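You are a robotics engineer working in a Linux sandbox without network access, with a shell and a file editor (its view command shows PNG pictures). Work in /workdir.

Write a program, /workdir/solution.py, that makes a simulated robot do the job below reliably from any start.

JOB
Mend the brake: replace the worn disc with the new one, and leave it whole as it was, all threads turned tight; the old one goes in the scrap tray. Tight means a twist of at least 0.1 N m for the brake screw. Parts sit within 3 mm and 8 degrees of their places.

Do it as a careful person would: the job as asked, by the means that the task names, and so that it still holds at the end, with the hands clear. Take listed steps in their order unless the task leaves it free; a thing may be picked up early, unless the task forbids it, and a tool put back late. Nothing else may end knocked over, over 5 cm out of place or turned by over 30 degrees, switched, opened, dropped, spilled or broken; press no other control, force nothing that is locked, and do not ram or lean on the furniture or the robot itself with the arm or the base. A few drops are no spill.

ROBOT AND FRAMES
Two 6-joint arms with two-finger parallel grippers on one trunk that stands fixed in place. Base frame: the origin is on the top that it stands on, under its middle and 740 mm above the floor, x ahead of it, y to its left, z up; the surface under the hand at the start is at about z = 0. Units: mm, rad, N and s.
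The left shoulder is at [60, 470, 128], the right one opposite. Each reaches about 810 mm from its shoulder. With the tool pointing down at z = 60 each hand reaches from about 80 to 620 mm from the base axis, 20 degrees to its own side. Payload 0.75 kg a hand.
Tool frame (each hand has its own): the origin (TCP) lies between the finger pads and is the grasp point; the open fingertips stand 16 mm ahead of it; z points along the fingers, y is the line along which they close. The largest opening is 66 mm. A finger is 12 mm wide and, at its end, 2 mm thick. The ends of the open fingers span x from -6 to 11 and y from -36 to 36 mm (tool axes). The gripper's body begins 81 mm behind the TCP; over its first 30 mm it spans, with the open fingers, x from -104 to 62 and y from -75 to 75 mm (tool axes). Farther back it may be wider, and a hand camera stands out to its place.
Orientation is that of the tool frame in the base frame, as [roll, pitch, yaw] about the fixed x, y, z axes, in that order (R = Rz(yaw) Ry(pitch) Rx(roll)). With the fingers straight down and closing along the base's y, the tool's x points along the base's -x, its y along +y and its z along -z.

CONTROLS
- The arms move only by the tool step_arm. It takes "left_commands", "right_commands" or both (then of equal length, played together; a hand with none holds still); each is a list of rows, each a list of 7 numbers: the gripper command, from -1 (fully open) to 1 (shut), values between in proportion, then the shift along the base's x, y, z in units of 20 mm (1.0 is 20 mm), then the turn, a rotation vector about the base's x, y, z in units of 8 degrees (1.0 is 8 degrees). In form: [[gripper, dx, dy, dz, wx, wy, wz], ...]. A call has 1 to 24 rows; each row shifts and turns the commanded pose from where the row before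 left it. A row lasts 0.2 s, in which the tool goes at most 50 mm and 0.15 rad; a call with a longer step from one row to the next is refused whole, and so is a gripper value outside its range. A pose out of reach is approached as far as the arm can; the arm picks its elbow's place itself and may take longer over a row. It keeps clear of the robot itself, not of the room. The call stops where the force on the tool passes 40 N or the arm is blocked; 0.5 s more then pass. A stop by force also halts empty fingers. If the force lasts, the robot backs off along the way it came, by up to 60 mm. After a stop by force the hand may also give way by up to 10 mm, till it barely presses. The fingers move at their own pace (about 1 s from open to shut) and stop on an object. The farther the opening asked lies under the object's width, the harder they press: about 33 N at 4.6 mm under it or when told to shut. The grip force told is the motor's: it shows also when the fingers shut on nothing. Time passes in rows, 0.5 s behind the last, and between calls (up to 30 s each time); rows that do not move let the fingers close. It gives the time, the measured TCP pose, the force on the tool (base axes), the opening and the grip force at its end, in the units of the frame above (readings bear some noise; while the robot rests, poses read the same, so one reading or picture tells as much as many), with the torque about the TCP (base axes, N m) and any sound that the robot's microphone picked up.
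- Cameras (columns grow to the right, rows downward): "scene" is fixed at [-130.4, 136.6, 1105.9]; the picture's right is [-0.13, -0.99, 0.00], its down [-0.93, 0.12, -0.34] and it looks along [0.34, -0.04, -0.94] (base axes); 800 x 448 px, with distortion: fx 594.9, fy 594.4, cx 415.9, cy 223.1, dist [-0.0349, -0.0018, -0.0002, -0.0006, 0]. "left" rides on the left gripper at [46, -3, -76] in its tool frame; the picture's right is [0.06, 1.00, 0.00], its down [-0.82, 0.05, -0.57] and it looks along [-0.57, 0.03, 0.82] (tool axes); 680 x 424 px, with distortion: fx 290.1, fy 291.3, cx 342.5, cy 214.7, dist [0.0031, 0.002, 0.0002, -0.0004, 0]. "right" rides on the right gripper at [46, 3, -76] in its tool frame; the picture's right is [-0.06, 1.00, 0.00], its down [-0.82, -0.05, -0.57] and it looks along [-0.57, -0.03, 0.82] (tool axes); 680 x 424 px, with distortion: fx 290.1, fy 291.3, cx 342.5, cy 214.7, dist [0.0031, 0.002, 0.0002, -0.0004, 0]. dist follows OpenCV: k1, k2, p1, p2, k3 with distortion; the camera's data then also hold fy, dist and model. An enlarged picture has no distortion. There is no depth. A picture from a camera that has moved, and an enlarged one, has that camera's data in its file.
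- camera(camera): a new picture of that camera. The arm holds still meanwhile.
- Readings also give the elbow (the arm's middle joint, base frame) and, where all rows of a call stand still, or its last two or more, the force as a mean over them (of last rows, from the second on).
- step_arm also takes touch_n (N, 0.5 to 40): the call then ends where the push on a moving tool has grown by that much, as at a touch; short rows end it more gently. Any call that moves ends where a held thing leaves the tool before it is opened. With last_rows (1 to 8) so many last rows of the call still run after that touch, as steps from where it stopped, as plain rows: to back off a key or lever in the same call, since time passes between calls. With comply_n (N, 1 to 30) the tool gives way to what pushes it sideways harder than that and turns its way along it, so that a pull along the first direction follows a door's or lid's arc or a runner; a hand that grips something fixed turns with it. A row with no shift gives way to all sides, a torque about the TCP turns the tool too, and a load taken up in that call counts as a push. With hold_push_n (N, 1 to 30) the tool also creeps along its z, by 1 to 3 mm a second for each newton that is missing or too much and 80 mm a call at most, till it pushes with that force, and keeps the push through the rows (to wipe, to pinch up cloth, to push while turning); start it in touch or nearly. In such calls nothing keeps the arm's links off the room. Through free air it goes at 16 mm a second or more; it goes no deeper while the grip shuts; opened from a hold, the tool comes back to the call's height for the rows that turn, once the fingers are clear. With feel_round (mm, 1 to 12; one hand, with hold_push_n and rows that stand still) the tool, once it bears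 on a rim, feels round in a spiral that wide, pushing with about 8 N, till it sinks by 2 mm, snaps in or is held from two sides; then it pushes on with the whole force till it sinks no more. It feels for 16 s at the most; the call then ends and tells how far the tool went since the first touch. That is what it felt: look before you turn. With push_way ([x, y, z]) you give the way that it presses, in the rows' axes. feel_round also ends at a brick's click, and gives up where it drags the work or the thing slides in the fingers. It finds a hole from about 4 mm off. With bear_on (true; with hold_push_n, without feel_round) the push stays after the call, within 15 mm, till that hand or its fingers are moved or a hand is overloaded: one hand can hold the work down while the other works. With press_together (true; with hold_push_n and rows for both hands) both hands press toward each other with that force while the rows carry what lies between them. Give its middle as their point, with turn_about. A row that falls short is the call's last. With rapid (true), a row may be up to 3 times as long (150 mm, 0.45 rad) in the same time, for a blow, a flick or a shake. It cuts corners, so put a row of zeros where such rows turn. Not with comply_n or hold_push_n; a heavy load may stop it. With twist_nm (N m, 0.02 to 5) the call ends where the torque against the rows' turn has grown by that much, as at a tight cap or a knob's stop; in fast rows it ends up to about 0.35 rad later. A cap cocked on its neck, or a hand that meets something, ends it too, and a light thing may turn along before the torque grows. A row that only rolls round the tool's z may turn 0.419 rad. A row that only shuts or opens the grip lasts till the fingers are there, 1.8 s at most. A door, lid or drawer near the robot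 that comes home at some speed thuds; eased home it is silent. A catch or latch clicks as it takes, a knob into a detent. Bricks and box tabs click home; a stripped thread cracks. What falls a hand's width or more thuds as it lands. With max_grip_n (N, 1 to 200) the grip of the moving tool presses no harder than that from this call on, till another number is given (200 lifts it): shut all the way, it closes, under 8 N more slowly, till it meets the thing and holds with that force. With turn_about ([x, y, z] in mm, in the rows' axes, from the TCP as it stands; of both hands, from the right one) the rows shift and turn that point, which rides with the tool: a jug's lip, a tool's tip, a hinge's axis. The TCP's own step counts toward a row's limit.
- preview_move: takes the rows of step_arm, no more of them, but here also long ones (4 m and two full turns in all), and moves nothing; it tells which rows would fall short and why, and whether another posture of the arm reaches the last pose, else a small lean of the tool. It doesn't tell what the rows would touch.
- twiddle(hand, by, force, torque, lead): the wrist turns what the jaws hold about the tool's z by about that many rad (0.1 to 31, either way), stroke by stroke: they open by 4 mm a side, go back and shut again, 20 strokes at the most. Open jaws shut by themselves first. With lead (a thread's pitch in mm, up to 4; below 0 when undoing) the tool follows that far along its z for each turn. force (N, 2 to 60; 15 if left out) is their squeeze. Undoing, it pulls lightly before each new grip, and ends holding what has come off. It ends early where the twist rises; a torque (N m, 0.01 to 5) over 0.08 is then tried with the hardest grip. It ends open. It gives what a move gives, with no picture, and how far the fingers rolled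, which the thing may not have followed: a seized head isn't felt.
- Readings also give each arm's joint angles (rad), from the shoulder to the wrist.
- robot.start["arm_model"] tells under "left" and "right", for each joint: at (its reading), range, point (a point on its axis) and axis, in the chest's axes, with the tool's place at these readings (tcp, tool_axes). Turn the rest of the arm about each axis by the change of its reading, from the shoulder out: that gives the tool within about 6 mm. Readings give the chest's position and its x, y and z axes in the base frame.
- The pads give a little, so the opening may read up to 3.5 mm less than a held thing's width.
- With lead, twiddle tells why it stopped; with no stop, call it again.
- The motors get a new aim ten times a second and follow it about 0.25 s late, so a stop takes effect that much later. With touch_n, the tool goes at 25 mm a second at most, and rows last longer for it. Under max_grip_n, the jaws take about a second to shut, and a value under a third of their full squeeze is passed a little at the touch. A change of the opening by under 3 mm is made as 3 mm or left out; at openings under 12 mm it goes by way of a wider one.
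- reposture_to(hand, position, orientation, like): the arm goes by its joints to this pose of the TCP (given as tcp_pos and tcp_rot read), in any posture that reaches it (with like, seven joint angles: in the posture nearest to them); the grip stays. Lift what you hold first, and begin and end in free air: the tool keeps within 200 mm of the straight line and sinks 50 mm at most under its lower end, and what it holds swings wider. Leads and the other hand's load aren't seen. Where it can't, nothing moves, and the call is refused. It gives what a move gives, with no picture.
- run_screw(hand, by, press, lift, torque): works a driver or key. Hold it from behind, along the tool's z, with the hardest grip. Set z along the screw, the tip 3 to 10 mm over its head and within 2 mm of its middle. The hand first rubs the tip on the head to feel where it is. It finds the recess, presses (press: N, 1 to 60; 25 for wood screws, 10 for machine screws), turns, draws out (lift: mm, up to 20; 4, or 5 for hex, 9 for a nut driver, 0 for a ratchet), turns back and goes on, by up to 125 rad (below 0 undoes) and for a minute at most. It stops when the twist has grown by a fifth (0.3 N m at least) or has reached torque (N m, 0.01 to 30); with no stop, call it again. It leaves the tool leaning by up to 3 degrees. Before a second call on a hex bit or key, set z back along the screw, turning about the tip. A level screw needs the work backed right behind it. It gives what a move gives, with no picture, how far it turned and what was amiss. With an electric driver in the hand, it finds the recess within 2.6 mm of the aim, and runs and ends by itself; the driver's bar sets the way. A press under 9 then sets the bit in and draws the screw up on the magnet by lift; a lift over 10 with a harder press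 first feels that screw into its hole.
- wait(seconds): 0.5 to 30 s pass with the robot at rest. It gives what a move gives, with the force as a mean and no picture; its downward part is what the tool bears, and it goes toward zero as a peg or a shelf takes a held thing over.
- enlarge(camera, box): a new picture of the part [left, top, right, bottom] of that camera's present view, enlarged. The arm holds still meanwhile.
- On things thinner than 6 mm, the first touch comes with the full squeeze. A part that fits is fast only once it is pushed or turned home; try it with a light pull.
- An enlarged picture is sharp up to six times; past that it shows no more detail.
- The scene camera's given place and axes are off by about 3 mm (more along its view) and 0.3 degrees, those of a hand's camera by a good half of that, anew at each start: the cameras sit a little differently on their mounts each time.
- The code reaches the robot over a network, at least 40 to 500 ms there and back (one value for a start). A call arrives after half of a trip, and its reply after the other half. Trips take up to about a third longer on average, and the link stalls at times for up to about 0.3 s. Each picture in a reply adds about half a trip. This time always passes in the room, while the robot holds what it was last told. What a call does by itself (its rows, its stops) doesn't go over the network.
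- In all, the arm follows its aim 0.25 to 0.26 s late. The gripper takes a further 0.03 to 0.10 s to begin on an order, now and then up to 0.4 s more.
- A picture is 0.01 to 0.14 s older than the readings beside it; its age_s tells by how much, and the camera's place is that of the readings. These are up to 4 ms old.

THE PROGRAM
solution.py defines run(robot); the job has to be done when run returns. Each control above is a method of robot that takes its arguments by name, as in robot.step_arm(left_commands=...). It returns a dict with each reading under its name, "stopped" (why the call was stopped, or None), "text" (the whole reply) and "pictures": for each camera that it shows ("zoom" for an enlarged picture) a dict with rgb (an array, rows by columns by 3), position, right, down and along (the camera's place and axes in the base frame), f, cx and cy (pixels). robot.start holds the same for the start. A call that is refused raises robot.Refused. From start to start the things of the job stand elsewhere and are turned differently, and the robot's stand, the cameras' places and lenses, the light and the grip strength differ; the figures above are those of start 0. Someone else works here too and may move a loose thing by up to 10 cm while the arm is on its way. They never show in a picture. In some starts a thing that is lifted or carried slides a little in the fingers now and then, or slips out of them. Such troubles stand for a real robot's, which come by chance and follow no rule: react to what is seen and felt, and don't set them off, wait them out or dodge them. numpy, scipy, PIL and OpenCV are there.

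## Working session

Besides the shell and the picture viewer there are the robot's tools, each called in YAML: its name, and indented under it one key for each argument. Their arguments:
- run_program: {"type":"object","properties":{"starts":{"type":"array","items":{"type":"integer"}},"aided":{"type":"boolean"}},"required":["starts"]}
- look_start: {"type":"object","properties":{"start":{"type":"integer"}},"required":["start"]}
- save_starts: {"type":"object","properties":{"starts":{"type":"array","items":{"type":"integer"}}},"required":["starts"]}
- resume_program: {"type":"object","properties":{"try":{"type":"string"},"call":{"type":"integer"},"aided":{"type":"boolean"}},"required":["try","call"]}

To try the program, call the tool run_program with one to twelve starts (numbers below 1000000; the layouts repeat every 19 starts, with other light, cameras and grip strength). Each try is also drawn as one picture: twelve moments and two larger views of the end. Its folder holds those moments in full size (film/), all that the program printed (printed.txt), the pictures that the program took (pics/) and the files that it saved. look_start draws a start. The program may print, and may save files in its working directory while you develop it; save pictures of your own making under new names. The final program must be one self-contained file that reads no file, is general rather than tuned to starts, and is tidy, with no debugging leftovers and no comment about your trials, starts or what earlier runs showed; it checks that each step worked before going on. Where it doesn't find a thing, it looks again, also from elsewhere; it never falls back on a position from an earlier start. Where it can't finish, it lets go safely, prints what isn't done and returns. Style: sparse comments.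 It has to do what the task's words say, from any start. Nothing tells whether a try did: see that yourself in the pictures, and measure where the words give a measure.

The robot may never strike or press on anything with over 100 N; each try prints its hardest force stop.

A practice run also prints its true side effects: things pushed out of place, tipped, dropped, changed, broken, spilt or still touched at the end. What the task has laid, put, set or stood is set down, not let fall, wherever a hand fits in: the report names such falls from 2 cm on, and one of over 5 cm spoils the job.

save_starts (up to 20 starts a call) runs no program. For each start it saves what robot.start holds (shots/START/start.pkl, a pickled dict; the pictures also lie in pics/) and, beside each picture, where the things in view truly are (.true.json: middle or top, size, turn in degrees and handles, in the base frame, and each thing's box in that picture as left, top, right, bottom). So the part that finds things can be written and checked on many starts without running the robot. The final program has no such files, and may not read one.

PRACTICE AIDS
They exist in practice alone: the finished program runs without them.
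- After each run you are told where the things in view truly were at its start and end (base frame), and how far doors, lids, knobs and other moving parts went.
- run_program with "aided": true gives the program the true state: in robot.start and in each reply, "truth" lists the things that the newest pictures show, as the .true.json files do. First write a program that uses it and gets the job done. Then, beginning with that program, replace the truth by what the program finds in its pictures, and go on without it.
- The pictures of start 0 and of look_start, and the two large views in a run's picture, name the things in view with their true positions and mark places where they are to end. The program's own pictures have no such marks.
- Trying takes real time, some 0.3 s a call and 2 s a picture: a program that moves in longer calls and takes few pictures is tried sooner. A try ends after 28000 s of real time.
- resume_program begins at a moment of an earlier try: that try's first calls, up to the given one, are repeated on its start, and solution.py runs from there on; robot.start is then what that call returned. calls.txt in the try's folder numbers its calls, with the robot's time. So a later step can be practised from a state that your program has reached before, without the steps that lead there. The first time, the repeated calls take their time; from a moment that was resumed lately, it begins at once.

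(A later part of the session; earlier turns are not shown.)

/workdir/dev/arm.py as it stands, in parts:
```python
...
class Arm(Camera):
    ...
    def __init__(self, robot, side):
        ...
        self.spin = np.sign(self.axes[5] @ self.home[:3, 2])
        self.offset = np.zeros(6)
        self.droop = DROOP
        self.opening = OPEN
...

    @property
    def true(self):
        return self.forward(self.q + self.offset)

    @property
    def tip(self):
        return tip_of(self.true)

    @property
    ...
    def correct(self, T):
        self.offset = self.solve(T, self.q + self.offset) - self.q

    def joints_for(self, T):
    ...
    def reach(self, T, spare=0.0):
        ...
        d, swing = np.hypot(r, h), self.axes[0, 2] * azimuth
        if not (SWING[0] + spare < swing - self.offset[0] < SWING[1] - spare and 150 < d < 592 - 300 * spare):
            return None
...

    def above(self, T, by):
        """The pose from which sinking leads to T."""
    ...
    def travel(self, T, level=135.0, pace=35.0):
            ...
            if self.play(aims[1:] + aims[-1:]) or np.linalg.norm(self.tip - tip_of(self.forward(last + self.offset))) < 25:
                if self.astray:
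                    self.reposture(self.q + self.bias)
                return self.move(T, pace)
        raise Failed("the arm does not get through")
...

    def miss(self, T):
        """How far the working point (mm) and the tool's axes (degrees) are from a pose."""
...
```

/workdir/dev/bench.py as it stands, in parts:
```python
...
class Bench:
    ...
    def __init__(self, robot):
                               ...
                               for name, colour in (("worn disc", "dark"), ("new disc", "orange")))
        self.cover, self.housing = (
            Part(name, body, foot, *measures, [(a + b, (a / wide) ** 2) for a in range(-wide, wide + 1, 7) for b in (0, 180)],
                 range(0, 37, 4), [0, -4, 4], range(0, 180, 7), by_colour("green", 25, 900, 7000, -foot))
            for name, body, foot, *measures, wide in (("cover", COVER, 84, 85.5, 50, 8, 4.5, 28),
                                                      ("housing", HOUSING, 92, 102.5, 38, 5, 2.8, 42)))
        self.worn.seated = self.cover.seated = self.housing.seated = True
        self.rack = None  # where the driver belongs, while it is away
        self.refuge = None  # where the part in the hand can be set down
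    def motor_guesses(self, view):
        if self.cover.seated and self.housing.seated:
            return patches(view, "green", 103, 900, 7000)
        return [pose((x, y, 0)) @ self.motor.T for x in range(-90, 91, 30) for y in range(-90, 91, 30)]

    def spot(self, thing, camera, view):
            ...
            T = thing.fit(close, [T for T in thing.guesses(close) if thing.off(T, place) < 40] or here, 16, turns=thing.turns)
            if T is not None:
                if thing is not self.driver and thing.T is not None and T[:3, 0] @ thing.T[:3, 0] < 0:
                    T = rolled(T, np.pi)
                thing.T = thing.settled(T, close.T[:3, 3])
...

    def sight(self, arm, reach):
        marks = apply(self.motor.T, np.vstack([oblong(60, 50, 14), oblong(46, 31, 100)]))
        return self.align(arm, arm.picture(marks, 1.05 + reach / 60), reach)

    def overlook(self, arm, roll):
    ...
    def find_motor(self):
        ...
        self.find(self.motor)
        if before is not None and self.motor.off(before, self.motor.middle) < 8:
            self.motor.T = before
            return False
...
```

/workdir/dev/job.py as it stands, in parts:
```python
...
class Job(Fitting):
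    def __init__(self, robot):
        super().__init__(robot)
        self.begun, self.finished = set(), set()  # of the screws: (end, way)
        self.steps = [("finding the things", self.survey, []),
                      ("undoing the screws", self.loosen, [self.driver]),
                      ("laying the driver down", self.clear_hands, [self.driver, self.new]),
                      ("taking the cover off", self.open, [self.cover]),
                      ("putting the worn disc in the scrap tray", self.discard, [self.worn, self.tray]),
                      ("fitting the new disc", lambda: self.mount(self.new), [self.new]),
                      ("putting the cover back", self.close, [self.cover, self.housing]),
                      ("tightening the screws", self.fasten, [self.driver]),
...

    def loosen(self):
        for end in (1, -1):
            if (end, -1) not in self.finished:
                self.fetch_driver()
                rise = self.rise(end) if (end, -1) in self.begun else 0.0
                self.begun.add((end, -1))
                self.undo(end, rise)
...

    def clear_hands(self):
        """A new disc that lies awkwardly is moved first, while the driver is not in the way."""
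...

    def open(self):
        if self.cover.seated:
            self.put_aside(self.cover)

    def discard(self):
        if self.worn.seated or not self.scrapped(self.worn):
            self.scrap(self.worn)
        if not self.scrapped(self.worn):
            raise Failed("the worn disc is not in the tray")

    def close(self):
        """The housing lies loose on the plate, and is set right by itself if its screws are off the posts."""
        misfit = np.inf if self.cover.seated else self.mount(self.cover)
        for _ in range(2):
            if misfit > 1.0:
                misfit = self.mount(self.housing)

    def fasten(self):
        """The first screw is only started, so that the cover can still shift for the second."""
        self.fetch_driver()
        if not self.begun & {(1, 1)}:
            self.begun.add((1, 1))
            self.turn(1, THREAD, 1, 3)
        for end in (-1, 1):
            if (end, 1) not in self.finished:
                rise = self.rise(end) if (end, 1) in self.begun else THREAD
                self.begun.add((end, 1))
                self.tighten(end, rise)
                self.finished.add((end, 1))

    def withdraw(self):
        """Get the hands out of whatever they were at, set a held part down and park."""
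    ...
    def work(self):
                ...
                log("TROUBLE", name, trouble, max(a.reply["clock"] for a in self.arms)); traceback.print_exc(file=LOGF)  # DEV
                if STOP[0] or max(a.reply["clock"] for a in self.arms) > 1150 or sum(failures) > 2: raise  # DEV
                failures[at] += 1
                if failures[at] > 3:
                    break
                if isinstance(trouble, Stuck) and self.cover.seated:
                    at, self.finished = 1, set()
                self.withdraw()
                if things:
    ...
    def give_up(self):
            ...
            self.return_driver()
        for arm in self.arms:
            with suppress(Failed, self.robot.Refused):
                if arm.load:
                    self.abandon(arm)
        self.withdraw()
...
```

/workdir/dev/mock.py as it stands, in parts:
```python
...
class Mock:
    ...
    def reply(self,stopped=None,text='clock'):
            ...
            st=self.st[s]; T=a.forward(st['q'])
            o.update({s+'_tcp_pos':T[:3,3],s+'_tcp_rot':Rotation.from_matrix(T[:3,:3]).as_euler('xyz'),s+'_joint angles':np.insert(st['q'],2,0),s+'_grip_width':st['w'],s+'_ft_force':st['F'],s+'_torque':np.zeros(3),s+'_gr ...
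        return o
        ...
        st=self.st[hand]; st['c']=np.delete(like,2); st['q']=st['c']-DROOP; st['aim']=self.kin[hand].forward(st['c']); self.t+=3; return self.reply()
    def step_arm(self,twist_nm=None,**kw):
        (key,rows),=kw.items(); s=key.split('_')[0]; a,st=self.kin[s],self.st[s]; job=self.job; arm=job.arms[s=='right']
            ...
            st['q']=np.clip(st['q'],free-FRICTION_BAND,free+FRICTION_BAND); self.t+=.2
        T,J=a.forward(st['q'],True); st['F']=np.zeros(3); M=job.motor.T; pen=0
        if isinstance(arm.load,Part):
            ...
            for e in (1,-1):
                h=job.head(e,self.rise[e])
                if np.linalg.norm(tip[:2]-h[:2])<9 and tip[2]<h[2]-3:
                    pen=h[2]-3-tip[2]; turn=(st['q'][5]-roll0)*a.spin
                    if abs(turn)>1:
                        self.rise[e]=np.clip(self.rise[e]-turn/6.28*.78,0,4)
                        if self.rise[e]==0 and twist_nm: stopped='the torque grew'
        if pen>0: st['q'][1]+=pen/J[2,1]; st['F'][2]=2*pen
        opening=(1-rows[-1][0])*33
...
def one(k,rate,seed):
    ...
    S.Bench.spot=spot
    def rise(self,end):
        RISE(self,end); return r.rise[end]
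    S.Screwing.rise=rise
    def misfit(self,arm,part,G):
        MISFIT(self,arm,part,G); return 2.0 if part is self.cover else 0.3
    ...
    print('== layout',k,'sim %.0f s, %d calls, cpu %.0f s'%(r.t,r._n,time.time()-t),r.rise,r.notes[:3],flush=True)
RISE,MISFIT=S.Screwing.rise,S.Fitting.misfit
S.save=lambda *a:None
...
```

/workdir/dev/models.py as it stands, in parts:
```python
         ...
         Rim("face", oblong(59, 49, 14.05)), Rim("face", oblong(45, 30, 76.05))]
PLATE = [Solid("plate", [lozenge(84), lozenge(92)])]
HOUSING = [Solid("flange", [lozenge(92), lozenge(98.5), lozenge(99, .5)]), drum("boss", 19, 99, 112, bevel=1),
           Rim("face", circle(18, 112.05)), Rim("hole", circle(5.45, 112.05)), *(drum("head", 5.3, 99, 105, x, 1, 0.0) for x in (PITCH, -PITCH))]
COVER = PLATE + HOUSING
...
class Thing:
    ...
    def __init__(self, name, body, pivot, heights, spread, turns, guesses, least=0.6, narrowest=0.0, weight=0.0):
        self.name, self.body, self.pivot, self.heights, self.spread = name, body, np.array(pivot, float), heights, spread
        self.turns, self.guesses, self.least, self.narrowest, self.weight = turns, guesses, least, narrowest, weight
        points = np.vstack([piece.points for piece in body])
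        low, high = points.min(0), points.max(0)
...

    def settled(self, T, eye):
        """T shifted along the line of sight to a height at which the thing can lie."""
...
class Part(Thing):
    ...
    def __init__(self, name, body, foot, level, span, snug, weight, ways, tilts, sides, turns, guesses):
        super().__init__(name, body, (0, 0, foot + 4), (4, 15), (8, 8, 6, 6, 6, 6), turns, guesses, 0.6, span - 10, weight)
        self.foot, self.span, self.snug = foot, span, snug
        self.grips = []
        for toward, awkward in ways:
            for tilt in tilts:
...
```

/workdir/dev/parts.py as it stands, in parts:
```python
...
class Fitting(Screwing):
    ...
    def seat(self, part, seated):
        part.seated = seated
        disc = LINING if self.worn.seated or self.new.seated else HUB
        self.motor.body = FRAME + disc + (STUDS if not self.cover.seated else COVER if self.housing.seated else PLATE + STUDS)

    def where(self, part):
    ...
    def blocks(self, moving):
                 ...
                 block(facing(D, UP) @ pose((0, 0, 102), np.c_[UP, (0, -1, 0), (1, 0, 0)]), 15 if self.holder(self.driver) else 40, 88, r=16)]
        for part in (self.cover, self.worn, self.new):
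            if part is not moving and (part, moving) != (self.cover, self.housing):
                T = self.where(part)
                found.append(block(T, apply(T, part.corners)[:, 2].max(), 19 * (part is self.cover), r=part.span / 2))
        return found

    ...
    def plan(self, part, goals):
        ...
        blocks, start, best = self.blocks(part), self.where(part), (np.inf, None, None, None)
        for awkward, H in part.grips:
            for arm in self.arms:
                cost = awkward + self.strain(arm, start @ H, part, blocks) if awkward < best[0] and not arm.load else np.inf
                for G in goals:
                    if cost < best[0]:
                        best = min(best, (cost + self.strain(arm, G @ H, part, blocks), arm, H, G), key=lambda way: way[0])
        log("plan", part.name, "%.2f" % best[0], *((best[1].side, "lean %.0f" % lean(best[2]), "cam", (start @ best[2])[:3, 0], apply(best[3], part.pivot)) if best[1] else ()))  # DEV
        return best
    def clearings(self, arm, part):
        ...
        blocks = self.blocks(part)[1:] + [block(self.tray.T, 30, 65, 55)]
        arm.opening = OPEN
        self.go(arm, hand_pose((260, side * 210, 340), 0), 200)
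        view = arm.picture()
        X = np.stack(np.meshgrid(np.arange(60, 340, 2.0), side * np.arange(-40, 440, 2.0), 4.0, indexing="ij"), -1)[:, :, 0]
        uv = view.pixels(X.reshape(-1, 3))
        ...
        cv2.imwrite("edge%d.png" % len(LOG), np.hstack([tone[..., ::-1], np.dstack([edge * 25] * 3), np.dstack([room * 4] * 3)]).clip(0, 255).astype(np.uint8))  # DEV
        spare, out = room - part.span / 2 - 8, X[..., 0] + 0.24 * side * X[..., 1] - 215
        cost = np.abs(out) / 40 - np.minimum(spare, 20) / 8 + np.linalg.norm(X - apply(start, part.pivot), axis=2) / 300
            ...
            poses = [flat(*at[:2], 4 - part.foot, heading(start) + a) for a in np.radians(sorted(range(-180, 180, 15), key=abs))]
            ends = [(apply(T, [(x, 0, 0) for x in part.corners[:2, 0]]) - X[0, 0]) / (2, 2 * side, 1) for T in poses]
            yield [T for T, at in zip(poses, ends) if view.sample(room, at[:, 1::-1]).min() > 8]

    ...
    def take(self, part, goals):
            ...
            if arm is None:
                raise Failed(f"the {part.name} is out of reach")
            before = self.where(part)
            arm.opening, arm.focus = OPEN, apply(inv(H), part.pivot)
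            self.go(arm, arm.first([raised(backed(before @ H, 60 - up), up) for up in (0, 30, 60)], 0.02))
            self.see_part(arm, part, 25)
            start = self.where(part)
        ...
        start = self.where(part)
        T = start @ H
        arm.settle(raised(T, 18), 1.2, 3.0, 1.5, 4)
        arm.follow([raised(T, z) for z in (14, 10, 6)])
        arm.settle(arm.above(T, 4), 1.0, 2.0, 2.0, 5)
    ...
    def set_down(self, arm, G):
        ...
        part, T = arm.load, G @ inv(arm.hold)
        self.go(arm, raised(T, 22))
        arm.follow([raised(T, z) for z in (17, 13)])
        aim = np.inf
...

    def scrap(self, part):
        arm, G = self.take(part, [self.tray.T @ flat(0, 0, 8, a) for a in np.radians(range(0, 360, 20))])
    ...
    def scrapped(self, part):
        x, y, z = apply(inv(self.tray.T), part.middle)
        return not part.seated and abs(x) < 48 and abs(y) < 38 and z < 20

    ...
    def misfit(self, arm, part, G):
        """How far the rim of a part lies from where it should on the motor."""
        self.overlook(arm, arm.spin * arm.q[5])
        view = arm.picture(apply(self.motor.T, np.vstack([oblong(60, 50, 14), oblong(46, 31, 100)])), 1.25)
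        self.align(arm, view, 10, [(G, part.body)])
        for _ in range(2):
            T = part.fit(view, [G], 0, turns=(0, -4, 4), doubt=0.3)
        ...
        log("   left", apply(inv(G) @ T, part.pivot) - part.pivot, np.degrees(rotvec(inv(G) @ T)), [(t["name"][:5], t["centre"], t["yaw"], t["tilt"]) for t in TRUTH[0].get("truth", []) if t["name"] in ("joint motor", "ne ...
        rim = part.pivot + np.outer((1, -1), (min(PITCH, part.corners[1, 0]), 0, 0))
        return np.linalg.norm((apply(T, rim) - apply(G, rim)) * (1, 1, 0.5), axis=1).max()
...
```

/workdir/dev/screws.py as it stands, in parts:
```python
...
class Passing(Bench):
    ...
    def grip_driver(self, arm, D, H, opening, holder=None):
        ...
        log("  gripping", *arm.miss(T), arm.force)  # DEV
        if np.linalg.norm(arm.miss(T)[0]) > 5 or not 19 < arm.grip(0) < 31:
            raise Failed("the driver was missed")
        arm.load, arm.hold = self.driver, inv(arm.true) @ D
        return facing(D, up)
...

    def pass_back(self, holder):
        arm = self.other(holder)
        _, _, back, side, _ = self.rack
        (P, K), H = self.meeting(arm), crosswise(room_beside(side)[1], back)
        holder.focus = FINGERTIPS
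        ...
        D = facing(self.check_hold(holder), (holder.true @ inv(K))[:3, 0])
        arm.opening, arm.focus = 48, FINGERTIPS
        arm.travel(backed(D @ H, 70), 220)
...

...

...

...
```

View /workdir/pics/v.png

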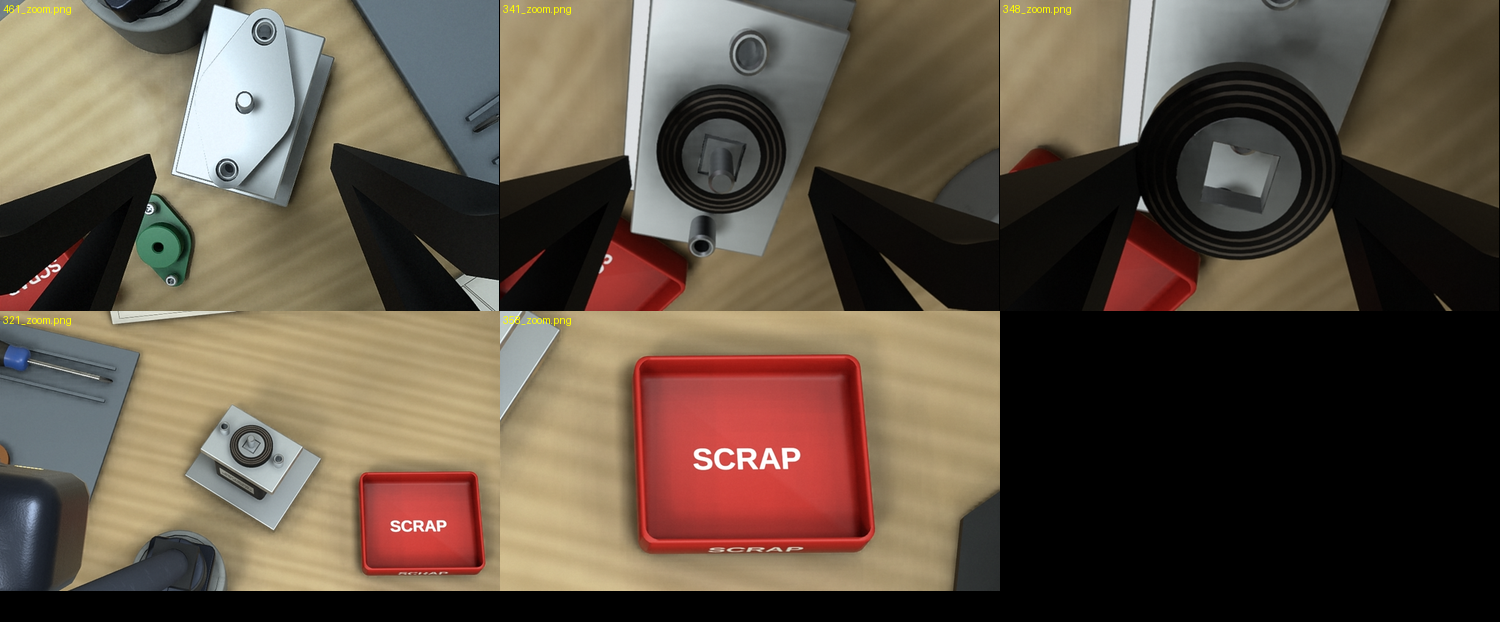

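```bash
cd /workdir; cp -r dev /tmp/dev_ctx11; cat /tmp/ed.py; cat > /tmp/e1.py <<'EOF'
import sys; sys.path.insert(0,'/tmp')
from ed import sub
A='/workdir/dev/arm.py'
sub(A,'''        self.offset = np.zeros(6)
''','''        self.offset, self.trusted = np.zeros(6), False
''')
sub(A,'''    @property
    def eye(self):
        return self.true @ self.mount
''','''    @property
    def roll(self):
        return self.spin * self.q[5]

    @property
    def eye(self):
        return self.true @ self.mount
''')
sub(A,'''    @property
    def leverage(self):''','''    @property
    def asked(self):
        """The joints of the commanded pose."""
        return self.solve(self.aim, self.q)

    @property
    def leverage(self):''')
sub(A,'''        self.offset = self.solve(T, self.q + self.offset) - self.q
''','''        self.offset, self.trusted = self.solve(T, self.q + self.offset) - self.q, True
''')
sub(A,'150 < d < 592','190 < d < 592')
sub(A,'''    def above(self, T, by):''','''    def wind(self, roll, pace=0.41, **options):
        """Turn the wrist alone to a roll."""
        q = self.asked
        angles = np.linspace(q[5], self.spin * roll, 2 + int(abs(self.spin * roll - q[5]) / pace))
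        return self.play([self.command(np.r_[q[:5], angle]) for angle in angles[1:]], **options)

    def above(self, T, by):''')
sub(A,'''                if self.astray:
                    self.reposture(self.q + self.bias)
                return self.move(T, pace)''','''                if self.astray or np.abs(self.asked - self.q - self.bias).max() > 0.045:
                    self.reposture(self.q + self.bias)
                return self.move(T, pace)''')
sub(A,'''    def miss(self, T):''','''    def limit_grip(self, force):
        self.play([self.aim] * 2, max_grip_n=force)

    def miss(self, T):''')

M='/workdir/dev/models.py'
sub(M,'''    def settled(self, T, eye):''','''    def differs(self, T, by, degrees):
        return self.off(T, self.middle) > by or abs(wrap(heading(T) - heading(self.T))) > np.radians(degrees)

    def around(self, view):
        return [pose((x, y, 0)) @ self.T for x in range(-90, 91, 30) for y in range(-90, 91, 30)]

    def settled(self, T, eye):''')
sub(M,'''        self.turns, self.guesses, self.least, self.narrowest, self.weight = turns, guesses, least, narrowest, weight
''','''        self.turns, self.least, self.narrowest, self.weight = turns, least, narrowest, weight
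        self.guesses = guesses or self.around
''')
sub(M,'''        self.foot, self.span, self.snug = foot, span, snug
''','''        self.foot, self.span, self.snug = foot, span, snug
        self.length, self.radius = self.corners[-1, :2]
''')
sub(M,'''PLATE = [Solid("plate", [lozenge(84), lozenge(92)])]
''','''PLATE = [Solid("plate", [lozenge(84), lozenge(92)])]
BORES = [Rim("bore", circle(r, 92.05, x)) for x, r in ((0, 4.8), (PITCH, 6), (-PITCH, 6))]
''')

B='/workdir/dev/bench.py'
sub(B,'''        self.cover, self.housing = (
            Part(name, body, foot, *measures, [(a + b, (a / wide) ** 2) for a in range(-wide, wide + 1, 7) for b in (0, 180)],
                 range(0, 37, 4), [0, -4, 4], range(0, 180, 7), by_colour("green", 25, 900, 7000, -foot))
            for name, body, foot, *measures, wide in (("cover", COVER, 84, 85.5, 50, 8, 4.5, 28),
                                                      ("housing", HOUSING, 92, 102.5, 38, 5, 2.8, 42)))
        self.worn.seated = self.cover.seated = self.housing.seated = True
''','''        self.cover, self.housing, self.plate = (
            Part(name, body, foot, *measures, [(a + b, (a / wide) ** 2) for a in range(-wide, wide + 1, 7) for b in (0, 180)],
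                 range(0, 37, 4), [0, -4, 4], range(0, 180, 7), colour and by_colour(colour, 25, 900, 7000, -foot))
            for name, body, colour, foot, *measures, wide in (("cover", COVER, "green", 84, 85.5, 50, 8, 4.5, 28),
                                                              ("housing", HOUSING, "green", 92, 102.5, 38, 5, 2.8, 42),
                                                              ("plate", PLATE + BORES, None, 84, 85.5, 50, 8, 1.7, 28)))
        self.layers = [self.cover]  # the housing goes along on the plate, unless they come apart
        self.worn.seated = self.cover.seated = self.housing.seated = self.plate.seated = True
''')
sub(B,'''        if self.cover.seated and self.housing.seated:
            return patches(view, "green", 103, 900, 7000)
        return [pose((x, y, 0)) @ self.motor.T for x in range(-90, 91, 30) for y in range(-90, 91, 30)]
''','''        return patches(view, "green", 103, 900, 7000) if self.housing.seated else self.motor.around(view)
''')
sub(B,'''            if T is not None:
                arm.correct(M @ inv(T) @ arm.true)
''','''            if T is not None and arm.trusted and self.motor.differs(T, 9, 4):
                self.motor.T = flat(*apply(T, self.motor.pivot)[:2], 0, heading(T))
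                raise Failed("the motor has moved")
            if T is not None:
                arm.correct(M @ inv(T) @ arm.true)
''')
sub(B,'''        if before is not None and self.motor.off(before, self.motor.middle) < 8:
''','''        if before is not None and not self.motor.differs(before, 8, 5):
''')
sub(B,'''        for arm in self.arms:
            for roll in (0.0, 1.2, -1.2) * (arm.load is None):
''','''        for arm in self.arms:
            arm.trusted = False
            for roll in (0.0, 1.2, -1.2) * (arm.load is None):
''')

S='/workdir/dev/screws.py'
sub(S,'''        if np.linalg.norm(arm.miss(T)[0]) > 5 or not 19 < arm.grip(0) < 31:
            raise Failed("the driver was missed")
''','''        if np.linalg.norm(arm.miss(T)[0]) > 5:
            raise Failed("the driver was missed")
        if opening > 42:
            holder.limit_grip(6)
        arm.grip(0)
        if opening > 42:
            holder.limit_grip(200)
        if not 19 < arm.width < (27.5 if holder else 31):
            raise Failed("the driver was missed")
''')
sub(S,'''    def pass_back(self, holder):
        arm = self.other(holder)
''','''    def pass_back(self, holder):
        """A driver that has worked toward the pads' edge is pushed back between them by the closing fingers."""
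        arm = self.other(holder)
''')
sub(S,'''        arm.opening, arm.focus = 48, FINGERTIPS
        arm.travel(backed(D @ H, 70), 220)
        self.grip_driver(arm, D, H, 38, holder)
''','''        off = apply(inv(D) @ holder.true, (PAD, 0, TIP))[1]
        H = pose((0, off / 2, 0)) @ H
        arm.opening, arm.focus = 48 + abs(off), FINGERTIPS
        arm.travel(backed(D @ H, 70), 220)
        self.grip_driver(arm, D, H, 38 + abs(off), holder)
''')
t=open(S).read()
i=t.index('# ---------------------------------------------------------------- the screws')
t=t[:i]+'''# ---------------------------------------------------------------- the screws

ROLL = 2.9  # the wrist's travel either way in a stroke
IN, OUT = 1, -1
PRESS = 15.0
TIGHT = 0.28  # N m at the wrist: what the job asks, the wrist's own friction and a margin
GUARD = 0.35  # N m that end a fast stroke
GAIN, FULL = 0.75, 0.93  # how far a stroke moves a screw: as a rule, and at the most


class Screw:
    """How far a screw stands over its seat: as reckoned, at the least and at the most."""

    def __init__(self, end):
        self.end, self.misses = end, 0
        self.place(0.0)

    def place(self, rise, less=0.0, more=0.0, home=None):
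        """home is the way in which it has been turned to the end."""
        self.rise, self.least, self.most = np.clip([rise, rise - less, rise + more], 0, THREAD)
        self.home = home

    def turned(self, way, gain):
        rise = self.rise - way * gain
        self.place(rise, rise - self.least + FULL * (way == IN), self.most - rise + FULL * (way == OUT))


class Screwing(Passing):
    def head(self, screw):
        return apply(self.motor.T, (screw.end * PITCH, 0, HEAD_TOP + screw.rise))

    def watch_tip(self, arm, reach, slide=0):
        """See the driver in the hand and the motor behind it."""
        marks = np.vstack([apply(self.motor.T, oblong(55, 45, 76)), apply(arm.true @ arm.hold, (0, 0, 30))])
        close = arm.picture(marks, 1.1 + reach / 60)
        D = self.check_hold(arm, slide, [close, arm.picture()] if slide else [close])
        arm.focus = arm.hold[:3, 3]
        self.align(arm, close, reach, [(D, DRIVER)])

    def tip_from(self, arm, point):
        return apply(arm.true, arm.focus) - point

    def set_on(self, head, roll):
        """Bring the bit over a screw's head, with the wrist at a roll."""
        for _ in range(2):
            arm = self.fetch_driver()
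            arm.focus = arm.hold[:3, 3]
            if np.linalg.norm(self.tip_from(arm, head)) < 22:
                arm.wind(roll)
            else:
                self.go(arm, arm.stance(head + 26 * UP, arm.focus, roll), 122)
                self.watch_tip(arm, 25, 3)
                arm.move(arm.stance(head + 10 * UP, arm.focus, roll))
            self.watch_tip(arm, 0)
            if not askew(arm):
                break
        height = np.clip(self.tip_from(arm, head)[2], 5.5, 8)
        arm.settle(arm.stance(head + height * UP, arm.focus, arm.roll), 0.9, 2.5, 2.0, 6)
        return arm

    def stroke(self, screw, start, way, gain, turn):
        """Lower the bit by the shoulder alone, bring the wrist's axis over it, press, turn and draw out.

        Gives what turn gives, or None where the bit was off the screw."""
        head = self.head(screw)
        arm = self.set_on(head, start)
        log("hover tip", self.tip_from(arm, head), "lean %.1f" % lean(arm.true), arm.reply["clock"], "screw", screw.end, np.array([screw.least, screw.rise, screw.most]), true_screw(head))  # DEV
        J, free, height = arm.leverage[:3], arm.q + arm.bias, self.tip_from(arm, head)[2]
        lift, push = np.eye(6)[1] / J[2, 1], J.T @ arm.true[:3, 2] / STIFFNESS
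        shift = np.r_[np.linalg.solve(J[:, :3], arm.true[:3, :2] @ arm.focus[:2]), 0, 0, 0]
        touch = free - np.sign(lift) * FRICTION_BAND - (height + 2.5) * lift + 3 * push
        arm.play([arm.command(q) for q in ((free + touch) / 2, touch, touch)])
        log("   touch", self.tip_from(arm, head), arm.force)  # DEV
        (x, y, z), outcome = self.tip_from(arm, head), None
        if np.hypot(x, y) < 3 and -7.5 < z < 4.5:
            firm = touch + np.where(lift, PRESS - np.clip(arm.force[2], 2, 20), PRESS - 5) * push
            arm.play([arm.command(firm + shift + FRICTION_BAND * np.clip(shift / 0.004, -1, 1) * (lift == 0))])
            outcome = turn(arm)
            outcome = outcome if self.tip_from(arm, head)[2] > z - 5 else None
            screw.turned(way, gain * (outcome is not None))
            log("TURNED", way, gain, "tip", self.tip_from(arm, head), "F", arm.force, "tw %.2f" % arm.twist, "roll %.2f" % arm.roll, "w", arm.width, outcome, arm.stopped and arm.stopped[:70], arm.reply["clock"])  # DEV
        clear = 12 if outcome is None or arm.stopped else max(2.5, self.tip_from(arm, head)[2] + 5)
        slack = arm.spin * np.sign(arm.twist) * (0.06 + min(0.15, abs(arm.twist) / 4))
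        up = np.r_[free[:5], arm.q[5] + slack] + np.sign(lift) * FRICTION_BAND + (clear + 2 - height) * lift
        for _ in range(4):
            arm.play([arm.command(up)] * 2)
            if self.tip_from(arm, head)[2] > clear:
                break
            up += 3 * lift
        if arm.astray:
            arm.reposture(np.r_[up[:5], arm.q[5]])
        screw.misses = (screw.misses + 1) * (outcome is None)
        if screw.misses % 6 == 5:
            raise Failed("the bit does not stay on a screw")
        return outcome

    def whirl(self, screw, start, gain, *ways):
        """A fast stroke. False where it met resistance."""
        return self.stroke(screw, start, ways[-1], gain, lambda arm: all(arm.wind(way * ROLL, 0.29, twist_nm=GUARD) for way in ways))

    def snug(self, screw, twist):
        """A stroke in steps. True where the screw holds against a twist."""
        def turn(arm):
            return any(arm.wind(roll) and -arm.twist > twist for roll in np.linspace(-ROLL, ROLL, 20)[1:])

        return self.stroke(screw, -ROLL, IN, GAIN, turn)

    def measure(self, screw):
        """See from aside how far a screw's head stands over its seat."""
        arm, M, head = self.fetch_driver(), self.motor.T, self.head(screw)
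        away, arm.focus = unit((arm.points[0] - head) * (1, 1, 0)), arm.hold[:3, 3]
        self.go(arm, arm.stance(head + 26 * UP + 135 * away, arm.focus, np.sign(arm.roll) * np.pi / 2, 0.05), 122)
        view = self.align(arm, arm.picture(apply(M, oblong(50, 36, 90)), 1.45), 21, [(arm.true @ arm.hold, DRIVER)])
        T, share, count = best_fit(fit_pose([view], HEAD, M @ flat(screw.end * PITCH, 0, z), (0.2, 0.2, 2, 0.3, 0.3, 0.1), [(M, COVER[:3])],
                                            (6, 3, 2), (0, 0, HEAD_TOP)) for z in np.arange(0, 4.6, 0.75))
        log("RISE %.2f" % T[2, 3], "%.2f" % share, count, "reckoned %.2f" % screw.rise, true_screw(head), arm.reply["clock"])  # DEV
        screw.place(T[2, 3], 1.2, 1.7)
        return screw.rise

    def undo(self, screw):
        """A loose screw catches its thread again as the bit goes in, and comes free only after a good turn inward.
        So every stroke that may begin on a loose screw begins with such a turn."""
        for _ in range(5):
            while screw.most < THREAD - 0.2:
                self.whirl(screw, ROLL, GAIN, OUT)
            if self.measure(screw) > 1.8:
                strokes = round((THREAD + 0.8 - screw.rise) / 0.5)
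                for _ in range(strokes + 5):
                    strokes -= bool(self.whirl(screw, 0.35, 0.5, IN, OUT))
                    if not strokes:
                        return screw.place(THREAD, home=OUT)
        raise Failed("a screw does not come undone")

    def run_in(self, screw, till):
        """Fast strokes, as long as the screw is sure to stand higher than till."""
        while screw.least > till:
            if self.whirl(screw, -ROLL, GAIN, IN) is False:
                break

    def tighten(self, screw):
        for twist in np.linspace(TIGHT, 0.2, 4):
            self.run_in(screw, FULL)
            held = any(self.snug(screw, twist) for _ in range(3))
            if self.measure(screw) < 1.5 and held:
                return screw.place(0.0, home=IN)
            if screw.rise > 2.2 and held:
                self.undo(screw)
        raise Failed("a screw does not get tight")
'''
open(S,'w').write(t)

P='/workdir/dev/parts.py'
sub(P,'''        part.seated = seated
        disc = LINING if self.worn.seated or self.new.seated else HUB
        self.motor.body = FRAME + disc + (STUDS if not self.cover.seated else COVER if self.housing.seated else PLATE + STUDS)
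''','''        for piece in (part, self.plate, self.housing) if part is self.cover else (part,):
            piece.seated = seated
        disc = LINING if self.worn.seated or self.new.seated else HUB
        self.motor.body = FRAME + disc + PLATE * self.plate.seated + (HOUSING if self.housing.seated else STUDS)
''')
sub(P,'''        for part in (self.cover, self.worn, self.new):
            if part is not moving and (part, moving) != (self.cover, self.housing):
                T = self.where(part)
                found.append(block(T, apply(T, part.corners)[:, 2].max(), 19 * (part is self.cover), r=part.span / 2))
''','''        for part in (*self.layers, self.worn, self.new):
            if part is not moving:
                T = self.where(part)
                found.append(block(T, apply(T, part.corners)[:, 2].max(), part.length - part.radius, r=part.radius))
''')
sub(P,'''        for awkward, H in part.grips:
            for arm in self.arms:
                cost = awkward + self.strain(arm, start @ H, part, blocks) if awkward < best[0] and not arm.load else np.inf
                for G in goals:
                    if cost < best[0]:
                        best = min(best, (cost + self.strain(arm, G @ H, part, blocks), arm, H, G), key=lambda way: way[0])
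''','''        holder = self.holder(part)
        ways = [(0, holder, inv(holder.hold))] if holder else [(cost, arm, H) for cost, H in part.grips for arm in self.arms if not arm.load]
        for cost, arm, H in ways:
            if cost < best[0] and not holder:
                cost += self.strain(arm, start @ H, part, blocks)
            for G in goals:
                if cost < best[0]:
                    best = min(best, (cost + self.strain(arm, G @ H, part, blocks), arm, H, G), key=lambda way: way[0])
''')
sub(P,'''        arm.opening = OPEN
        self.go(arm, hand_pose((260, side * 210, 340), 0), 200)
        view = arm.picture()
''','''        arm.opening = arm.opening if arm.load else OPEN
        self.go(arm, hand_pose((260, side * 210, 340), 0), 200)
        view = arm.picture()
        if arm.load:
            view.blind |= cv2.dilate(silhouette(view, arm.true @ arm.hold, part.body), np.ones((15, 15)))
''')
sub(P,"room - part.span / 2 - 8,","room - part.radius - 8,")
sub(P,'''            ends = [(apply(T, [(x, 0, 0) for x in part.corners[:2, 0]]) - X[0, 0]) / (2, 2 * side, 1) for T in poses]
''','''            ends = [(apply(T, np.outer((1, -1), (part.length, 0, 0))) - X[0, 0]) / (2, 2 * side, 1) for T in poses]
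''')
sub(P,'''                raise Failed(f"the {part.name} is out of reach")
            before = self.where(part)
''','''                raise Failed(f"the {part.name} is out of reach")
            if arm.load:
                return arm, G
            before = self.where(part)
''')
sub(P,'''        T = start @ H
        arm.settle(raised(T, 18), 1.2, 3.0, 1.5, 4)
''','''        T = raised(start @ H, -2.5 * (part.seated and part in (self.cover, self.plate)))
        arm.settle(raised(T, 18), 1.2, 3.0, 1.5, 4)
''')
t=open(P).read()
i=t.index('        self.go(arm, raised(T, 22))\n'); j=t.index('    def scrap(self, part):')
t=t[:i]+'''        self.go(arm, raised(T, 24))
        arm.settle(raised(T, 12), 2, 3, 2, 3)
        for step in (4.5, 6.5):
            arm.lower(raised(T, -25), step)
        log("   down", arm.miss(T)[0], arm.force)  # DEV
        if arm.miss(T)[0][2] < -14:
            raise Failed(f"something lies where the {part.name} is to go")
        self.let_go(arm)
        self.see_part(arm, part, 8)

    def put_aside(self, part):
        arm = self.holder(part) or self.plan(part, [self.where(part)])[1]
        for goals in islice(self.clearings(arm, part), 6) if arm else ():
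            if self.plan(part, goals)[1]:
                return self.set_down(*self.take(part, goals))
        raise Failed(f"the {part.name} can't be put aside")

    def disc_shows(self):
        """The worn disc is dark around a light core; the plate that lies over it looks alike all over."""
        M, arm = self.motor.T, self.plan(self.worn, [self.where(self.worn)])[1] or self.arms[0]
        arm.opening = OPEN
        self.overlook(arm, 0.0)
        view = self.sight(arm, 25)
        ring, core = (np.median(view.sample(view.rgb, view.pixels(apply(M, circle(r, 84))))) for r in (18.5, 11.5))
        log("disc shows", ring, core)  # DEV
        return ring < 0.7 * core or ring < 40

'''+t[j:]
open(P,'w').write(t)
sub(P,"        return not part.seated and abs(x) < 48","        return not part.seated and not self.holder(part) and abs(x) < 48")
sub(P,"self.overlook(arm, arm.spin * arm.q[5])","self.overlook(arm, arm.roll)")
sub(P,"(min(PITCH, part.corners[1, 0]), 0, 0)","(min(PITCH, part.length), 0, 0)")

J='/workdir/dev/job.py'
sub(J,'''        self.begun, self.finished = set(), set()  # of the screws: (end, way)
''','''        self.screws = [Screw(1), Screw(-1)]
''')
sub(J,'self.open, [self.cover]),','self.open, self.layers),')
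sub(J,'self.close, [self.cover, self.housing]),','self.close, self.layers),')
t=open(J).read()
i=t.index('    def loosen(self):'); j=t.index('    def clear_hands(self):')
t=t[:i]+'''    def loosen(self):
        for screw in self.screws:
            if screw.home != OUT:
                self.undo(screw)

'''+t[j:]
i=t.index('    def open(self):'); j=t.index('    def discard(self):')
t=t[:i]+'''    def open(self):
        if self.cover in self.layers:
            if self.cover.seated or self.holder(self.cover):
                self.put_aside(self.cover)
            if self.disc_shows():
                return
            self.layers[:], self.housing.T = [self.housing, self.plate], self.cover.T
            self.seat(self.plate, True)
        if self.plate.seated or self.holder(self.plate):
            self.put_aside(self.plate)

'''+t[j:]
i=t.index('        misfit = np.inf if self.cover.seated'); j=t.index('    def withdraw(self):')
t=t[:i]+'''        misfit = np.inf
        for part in self.layers[::-1]:
            if not part.seated:
                misfit = self.mount(part)
        self.layers[:] = [self.housing, self.plate]
        for _ in range(2):
            if misfit > 1.0:
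                misfit = self.mount(self.housing)

    def fasten(self):
        """The first screw is only started, so that the cover can still shift for the second."""
        self.run_in(self.screws[0], 1.5)
        for screw in self.screws[::-1]:
            if screw.home != IN:
                self.tighten(screw)

'''+t[j:]
open(J,'w').write(t)
sub(J,'''                if STOP[0] or max(a.reply["clock"] for a in self.arms) > 1150 or sum(failures) > 2: raise  # DEV
''','''                if STOP[0] or max(a.reply["clock"] for a in self.arms) > 1700 or sum(failures) > 4: raise  # DEV
''')
sub(J,'''                if isinstance(trouble, Stuck) and self.cover.seated:
                    at, self.finished = 1, set()
''','''                if step == self.open and self.cover.seated and (isinstance(trouble, Stuck) or failures[at] == 2):
                    at = 1
                    for screw in self.screws:
                        screw.place(THREAD, THREAD)
''')
EOF
python /tmp/e1.py && ./mk.sh "" bench.py screws.py parts.py job.py && echo ok
```

```text
def sub(f,a,b):
    f='/workdir/dev/'+f; s=open(f).read(); assert s.count(a)==1,(f,a,s.count(a)); open(f,'w').write(s.replace(a,b))Traceback (most recent call last):
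  File "/tmp/e1.py", line 4, in <module>
    sub(A,'''        self.offset = np.zeros(6)
    ~~~^^^^^^^^^^^^^^^^^^^^^^^^^^^^^^^^^^^^^^^
    ''','''        self.offset, self.trusted = np.zeros(6), False
    ^^^^^^^^^^^^^^^^^^^^^^^^^^^^^^^^^^^^^^^^^^^^^^^^^^^^^^^^^^^^^
    ''')
    ^^^^
  File "/tmp/ed.py", line 2, in sub
    f='/workdir/dev/'+f; s=open(f).read(); assert s.count(a)==1,(f,a,s.count(a)); open(f,'w').write(s.replace(a,b))
                           ~~~~^^^
FileNotFoundError: [Errno 2] No such file or directory: '/workdir/dev//workdir/dev/arm.py'
```

```bash
cd /workdir; cat > /tmp/ed.py <<'EOF'
def sub(f,a,b):
    f=f if f.startswith('/') else '/workdir/dev/'+f; s=open(f).read(); assert s.count(a)==1,(f,a,s.count(a)); open(f,'w').write(s.replace(a,b))
EOF
python /tmp/e1.py && ./mk.sh "" bench.py screws.py parts.py job.py && echo ok
```

```text
ok
```

```bash
cd /workdir; cat > /tmp/e2.py <<'EOF'
import sys; sys.path.insert(0,'/tmp')
from ed import sub
S='screws.py'
sub(S,'''        self.place(0.0)

    def place(self, rise, less=0.0, more=0.0, home=None):
        """home is the way in which it has been turned to the end."""
        self.rise, self.least, self.most = np.clip([rise, rise - less, rise + more], 0, THREAD)
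        self.home = home

    def turned(self, way, gain):
        rise = self.rise - way * gain
        self.place(rise, rise - self.least + FULL * (way == IN), self.most - rise + FULL * (way == OUT))
''','''        self.place(0, 0, 0)

    def place(self, rise, least, most):
        self.rise, self.least, self.most = np.clip([rise, least, most], 0, THREAD)
        self.home = None  # the way in which it has been turned to the end

    def turned(self, way, gain):
        self.place(self.rise - way * gain, self.least - FULL * (way == IN), self.most + FULL * (way == OUT))

    def finish(self, way):
        self.place(*[THREAD * (way == OUT)] * 3)
        self.home = way
''')
sub(S,"screw.place(T[2, 3], 1.2, 1.7)","screw.place(T[2, 3], T[2, 3] - 1.2, T[2, 3] + 1.7)")
sub(S,"return screw.place(THREAD, home=OUT)","return screw.finish(OUT)")
sub(S,"return screw.place(0.0, home=IN)","return screw.finish(IN)")
sub(S,"135 * away","150 * away")
sub('job.py',"screw.place(THREAD, THREAD)","screw.place(THREAD, 0, THREAD)")
sub('bench.py','''    def sight(self, arm, reach):
        marks = apply(self.motor.T, np.vstack([oblong(60, 50, 14), oblong(46, 31, 100)]))
        return self.align(arm, arm.picture(marks, 1.05 + reach / 60), reach)
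''','''    def sight(self, arm, reach, others=()):
        marks = apply(self.motor.T, np.vstack([oblong(60, 50, 14), oblong(46, 31, 100)]))
        return self.align(arm, arm.picture(marks, 1.05 + reach / 60), reach, others)
''')
sub('parts.py',"        view = self.sight(arm, 25)\n","        view = self.sight(arm, 25, [(M, PLATE)])\n")
sub('parts.py','''        view = arm.picture(apply(self.motor.T, np.vstack([oblong(60, 50, 14), oblong(46, 31, 100)])), 1.25)
        self.align(arm, view, 10, [(G, part.body)])
''','''        view = self.sight(arm, 12, [(G, part.body)])
''')
M='mock.py'
sub(M,"s+'_torque':np.zeros(3)","s+'_torque':T[:3,2]*st.get('tw',0)")
sub(M,"def step_arm(self,twist_nm=None,**kw):","def step_arm(self,twist_nm=None,max_grip_n=None,**kw):")
sub(M,'''                h=job.head(e,self.rise[e])
''','''                h=apply(M,(e*34,0,103+self.rise[e]))
''')
sub(M,'''                    if abs(turn)>1:
                        self.rise[e]=np.clip(self.rise[e]-turn/6.28*.78,0,4)
                        if self.rise[e]==0 and twist_nm: stopped='the torque grew'
''','''                    if abs(turn)>.2:
                        self.rise[e]=np.clip(self.rise[e]-turn/6.28*.8,0,4)
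                        if self.rise[e]==0 and turn>0:
                            st['tw']=-.4
                            if twist_nm: stopped='the torque grew'
''')
sub(M,"st['F']=np.zeros(3); M=job.motor.T","st['F']=np.zeros(3); st['tw']=0; M=job.motor.T")
sub(M,'''    def rise(self,end):
        RISE(self,end); return r.rise[end]
    S.Screwing.rise=rise
''','''    def rise(self,screw):
        RISE(self,screw); x=r.rise[screw.end]-.2; screw.place(x,x-1.2,x+1.7); return screw.rise
    S.Screwing.measure=rise
    def shows(self):
        SHOWS(self); return not r.fault(30)
    S.Fitting.disc_shows=shows
''')
sub(M,"RISE,MISFIT=S.Screwing.rise,S.Fitting.misfit","RISE,MISFIT,SHOWS=S.Screwing.measure,S.Fitting.misfit,S.Fitting.disc_shows")
EOF
python /tmp/e2.py && ./mk.sh "" bench.py screws.py parts.py job.py && (time python dev/mock.py 0 0 1 2 3 4 5 6 7 8 9 | grep -v '!!' > /tmp/m1.txt & python dev/mock.py 0 10 11 12 13 14 15 16 17 18 | grep -v '!!' > /tmp/m2.txt; wait); cat /tmp/m1.txt /tmp/m2.txt | cut -c1-250
```

```text
The brake is mended.
== layout 0 sim 1049 s, 662 calls, cpu 9 s {1: np.float64(0.0), -1: np.float64(0.0)} []
The brake is mended.
== layout 1 sim 1040 s, 658 calls, cpu 10 s {1: np.float64(0.0), -1: np.float64(0.0)} []
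The brake is mended.
== layout 2 sim 975 s, 634 calls, cpu 7 s {1: np.float64(0.0), -1: np.float64(0.0)} []
undoing the screws: the bit does not stay on a screw
undoing the screws: the bit does not stay on a screw
undoing the screws: the bit does not stay on a screw
undoing the screws: the bit does not stay on a screw
Not done: undoing the screws; laying the driver down; taking the cover off; putting the worn disc in the scrap tray; fitting the new disc; putting the cover back; tightening the screws; putting the driver back
== layout 3 sim 716 s, 398 calls, cpu 10 s {1: np.float64(2.950922921955063), -1: 0.0} []
The brake is mended.
== layout 4 sim 1055 s, 671 calls, cpu 12 s {1: np.float64(0.0), -1: np.float64(0.0)} []
The brake is mended.
== layout 5 sim 1060 s, 664 calls, cpu 9 s {1: np.float64(0.0), -1: np.float64(0.0)} []
The brake is mended.
== layout 6 sim 1012 s, 637 calls, cpu 8 s {1: np.float64(0.0), -1: np.float64(0.0)} []
The brake is mended.
== layout 7 sim 1000 s, 635 calls, cpu 10 s {1: np.float64(0.0), -1: np.float64(0.0)} []
The brake is mended.
== layout 8 sim 1056 s, 660 calls, cpu 10 s {1: np.float64(0.0), -1: np.float64(0.0)} []
The brake is mended.
== layout 9 sim 975 s, 631 calls, cpu 8 s {1: np.float64(0.0), -1: np.float64(0.0)} []
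The brake is mended.
== layout 10 sim 986 s, 630 calls, cpu 11 s {1: np.float64(0.0), -1: np.float64(0.0)} []
The brake is mended.
== layout 11 sim 986 s, 628 calls, cpu 9 s {1: np.float64(0.0), -1: np.float64(0.0)} []
The brake is mended.
== layout 12 sim 1003 s, 628 calls, cpu 8 s {1: np.float64(0.0), -1: np.float64(0.0)} []
The brake is mended.
== layout 13 sim 958 s, 617 calls, cpu 9 s {1: np.float64(0.0), -1: np.float64(0.0)} []
The brake is mended.
== layout 14 sim 1065 s, 675 calls, cpu 11 s {1: np.float64(0.0), -1: np.float64(0.0)} []
The brake is mended.
== layout 15 sim 986 s, 621 calls, cpu 10 s {1: np.float64(0.0), -1: np.float64(0.0)} []
The brake is mended.
== layout 16 sim 1028 s, 655 calls, cpu 9 s {1: np.float64(0.0), -1: np.float64(0.0)} []
The brake is mended.
== layout 17 sim 1040 s, 655 calls, cpu 12 s {1: np.float64(0.0), -1: np.float64(0.0)} []
The brake is mended.
== layout 18 sim 1100 s, 707 calls, cpu 16 s {1: np.float64(0.0), -1: np.float64(0.0)} []
real	1m33.699s
user	1m30.717s
sys	0m1.714s
```

```bash
cd /workdir; V=1 python dev/mock.py 0 3 | grep -v '!!' | grep -A1 "hover\|TURNED\|RISE" | grep -v "^--\|fit \|driver" | cut -c1-170 | sed -n 1,40p
```

```text
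hover tip [-0.36  0.15  6.61] lean 20.7 100.7 screw 1 [0. 0. 0.] None
   touch [-0.46 -0.19 -2.65] [ 0.    0.   10.61]
TURNED -1 0.75 tip [ -9.76  -0.23 -19.51] F [0. 0. 0.] tw 0.00 roll -2.90 w 22.4 None None 107.7
hover tip [-0.61 -0.18  7.64] lean 20.6 113.8 screw 1 [0.   0.   0.93] None
   touch [-0.76 -0.71 -2.7 ] [0.   0.   9.16]
TURNED -1 0.75 tip [ -9.27  -0.98 -21.52] F [0. 0. 0.] tw 0.00 roll -2.89 w 22.4 None None 120.9
hover tip [-0.27  0.29  7.79] lean 20.5 127.2 screw 1 [0.   0.   1.86] None
   touch [-0.39 -0.12 -2.65] [ 0.    0.   10.48]
TURNED -1 0.75 tip [-8.71  0.99 -1.99] F [ 0.    0.   32.32] tw 0.00 roll -2.90 w 22.4 True None 134.2
hover tip [0.04 0.   6.23] lean 20.2 140.3 screw 1 [0.   0.75 2.79] None
   touch [-0.52 -0.24 -2.78] [0.   0.   7.06]
TURNED -1 0.75 tip [-8.12  0.11 -1.72] F [ 0.    0.   42.22] tw 0.00 roll -2.90 w 22.4 True None 147.4
hover tip [-0.4  -0.08  6.95] lean 20.2 153.4 screw 1 [0.   1.5  3.72] None
   touch [-0.5  -0.47 -2.78] [0.   0.   7.29]
TURNED -1 0.75 tip [-7.68 -0.37 -1.71] F [ 0.    0.   42.92] tw 0.00 roll -2.89 w 22.4 True None 160.7
RISE 0.00 0.90 100 reckoned 2.25 None 166.7
hover tip [ 0.63 -0.19  7.33] lean 21.4 175.9 screw 1 [0.81 2.01 3.71] None
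   touch [ 0.07 -0.43 -2.48] [ 0.    0.   11.03]
TURNED -1 0.5 tip [ -9.7   -2.36 -22.84] F [0. 0. 0.] tw 0.00 roll -2.90 w 22.4 None None 185.7
hover tip [-0.3  -0.27  7.89] lean 21.3 190.6 screw 1 [0.81 2.01 4.  ] None
   touch [-0.47 -0.76 -2.56] [0.   0.   8.42]
TURNED -1 0.5 tip [-10.93  -2.58 -26.35] F [0. 0. 0.] tw 0.00 roll -2.90 w 22.4 None None 200.4
hover tip [ 0.5  -0.17  8.6 ] lean 21.1 205.3 screw 1 [0.81 2.01 4.  ] None
   touch [ 0.33 -0.77 -2.46] [ 0.    0.   11.91]
TURNED -1 0.5 tip [ -9.51  -2.04 -21.53] F [0. 0. 0.] tw 0.00 roll -2.89 w 22.4 None None 215.1
hover tip [ 0.49 -0.26  6.62] lean 20.8 220.0 screw 1 [0.81 2.01 4.  ] None
   touch [ 0.4  -0.56 -2.45] [ 0.    0.   12.13]
TURNED -1 0.5 tip [ -9.78  -2.26 -20.69] F [0. 0. 0.] tw 0.00 roll -2.90 w 22.4 None None 229.8
hover tip [0.1  0.02 8.76] lean 20.8 234.7 screw 1 [0.81 2.01 4.  ] None
   touch [ 0.   -0.33 -2.44] [ 0.    0.   12.17]
TURNED -1 0.5 tip [ -9.49  -2.72 -21.81] F [0. 0. 0.] tw 0.00 roll -2.89 w 22.4 None None 244.3
undoing the screws: the bit does not stay on a screw
RISE 0.00 0.90 100 reckoned 2.01 None 262.3
hover tip [-0.51 -0.45  9.39] lean 21.4 269.1 screw 1 [0.81 2.01 3.71] None
   touch [-0.61 -0.82 -2.48] [ 0.   0.  11.2]
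TURNED -1 0.5 tip [-10.89  -2.28 -22.34] F [0. 0. 0.] tw 0.00 roll -2.90 w 22.4 None None 279.0
hover tip [0.47 0.28 7.82] lean 21.0 284.8 screw 1 [0.81 2.01 4.  ] None
   touch [ 0.36 -0.11 -2.52] [0.   0.   9.66]
TURNED -1 0.5 tip [ -9.61  -1.83 -24.24] F [0. 0. 0.] tw 0.00 roll -2.90 w 22.4 None None 294.4
hover tip [-0.24  0.04  7.72] lean 20.9 299.3 screw 1 [0.81 2.01 4.  ] None
```

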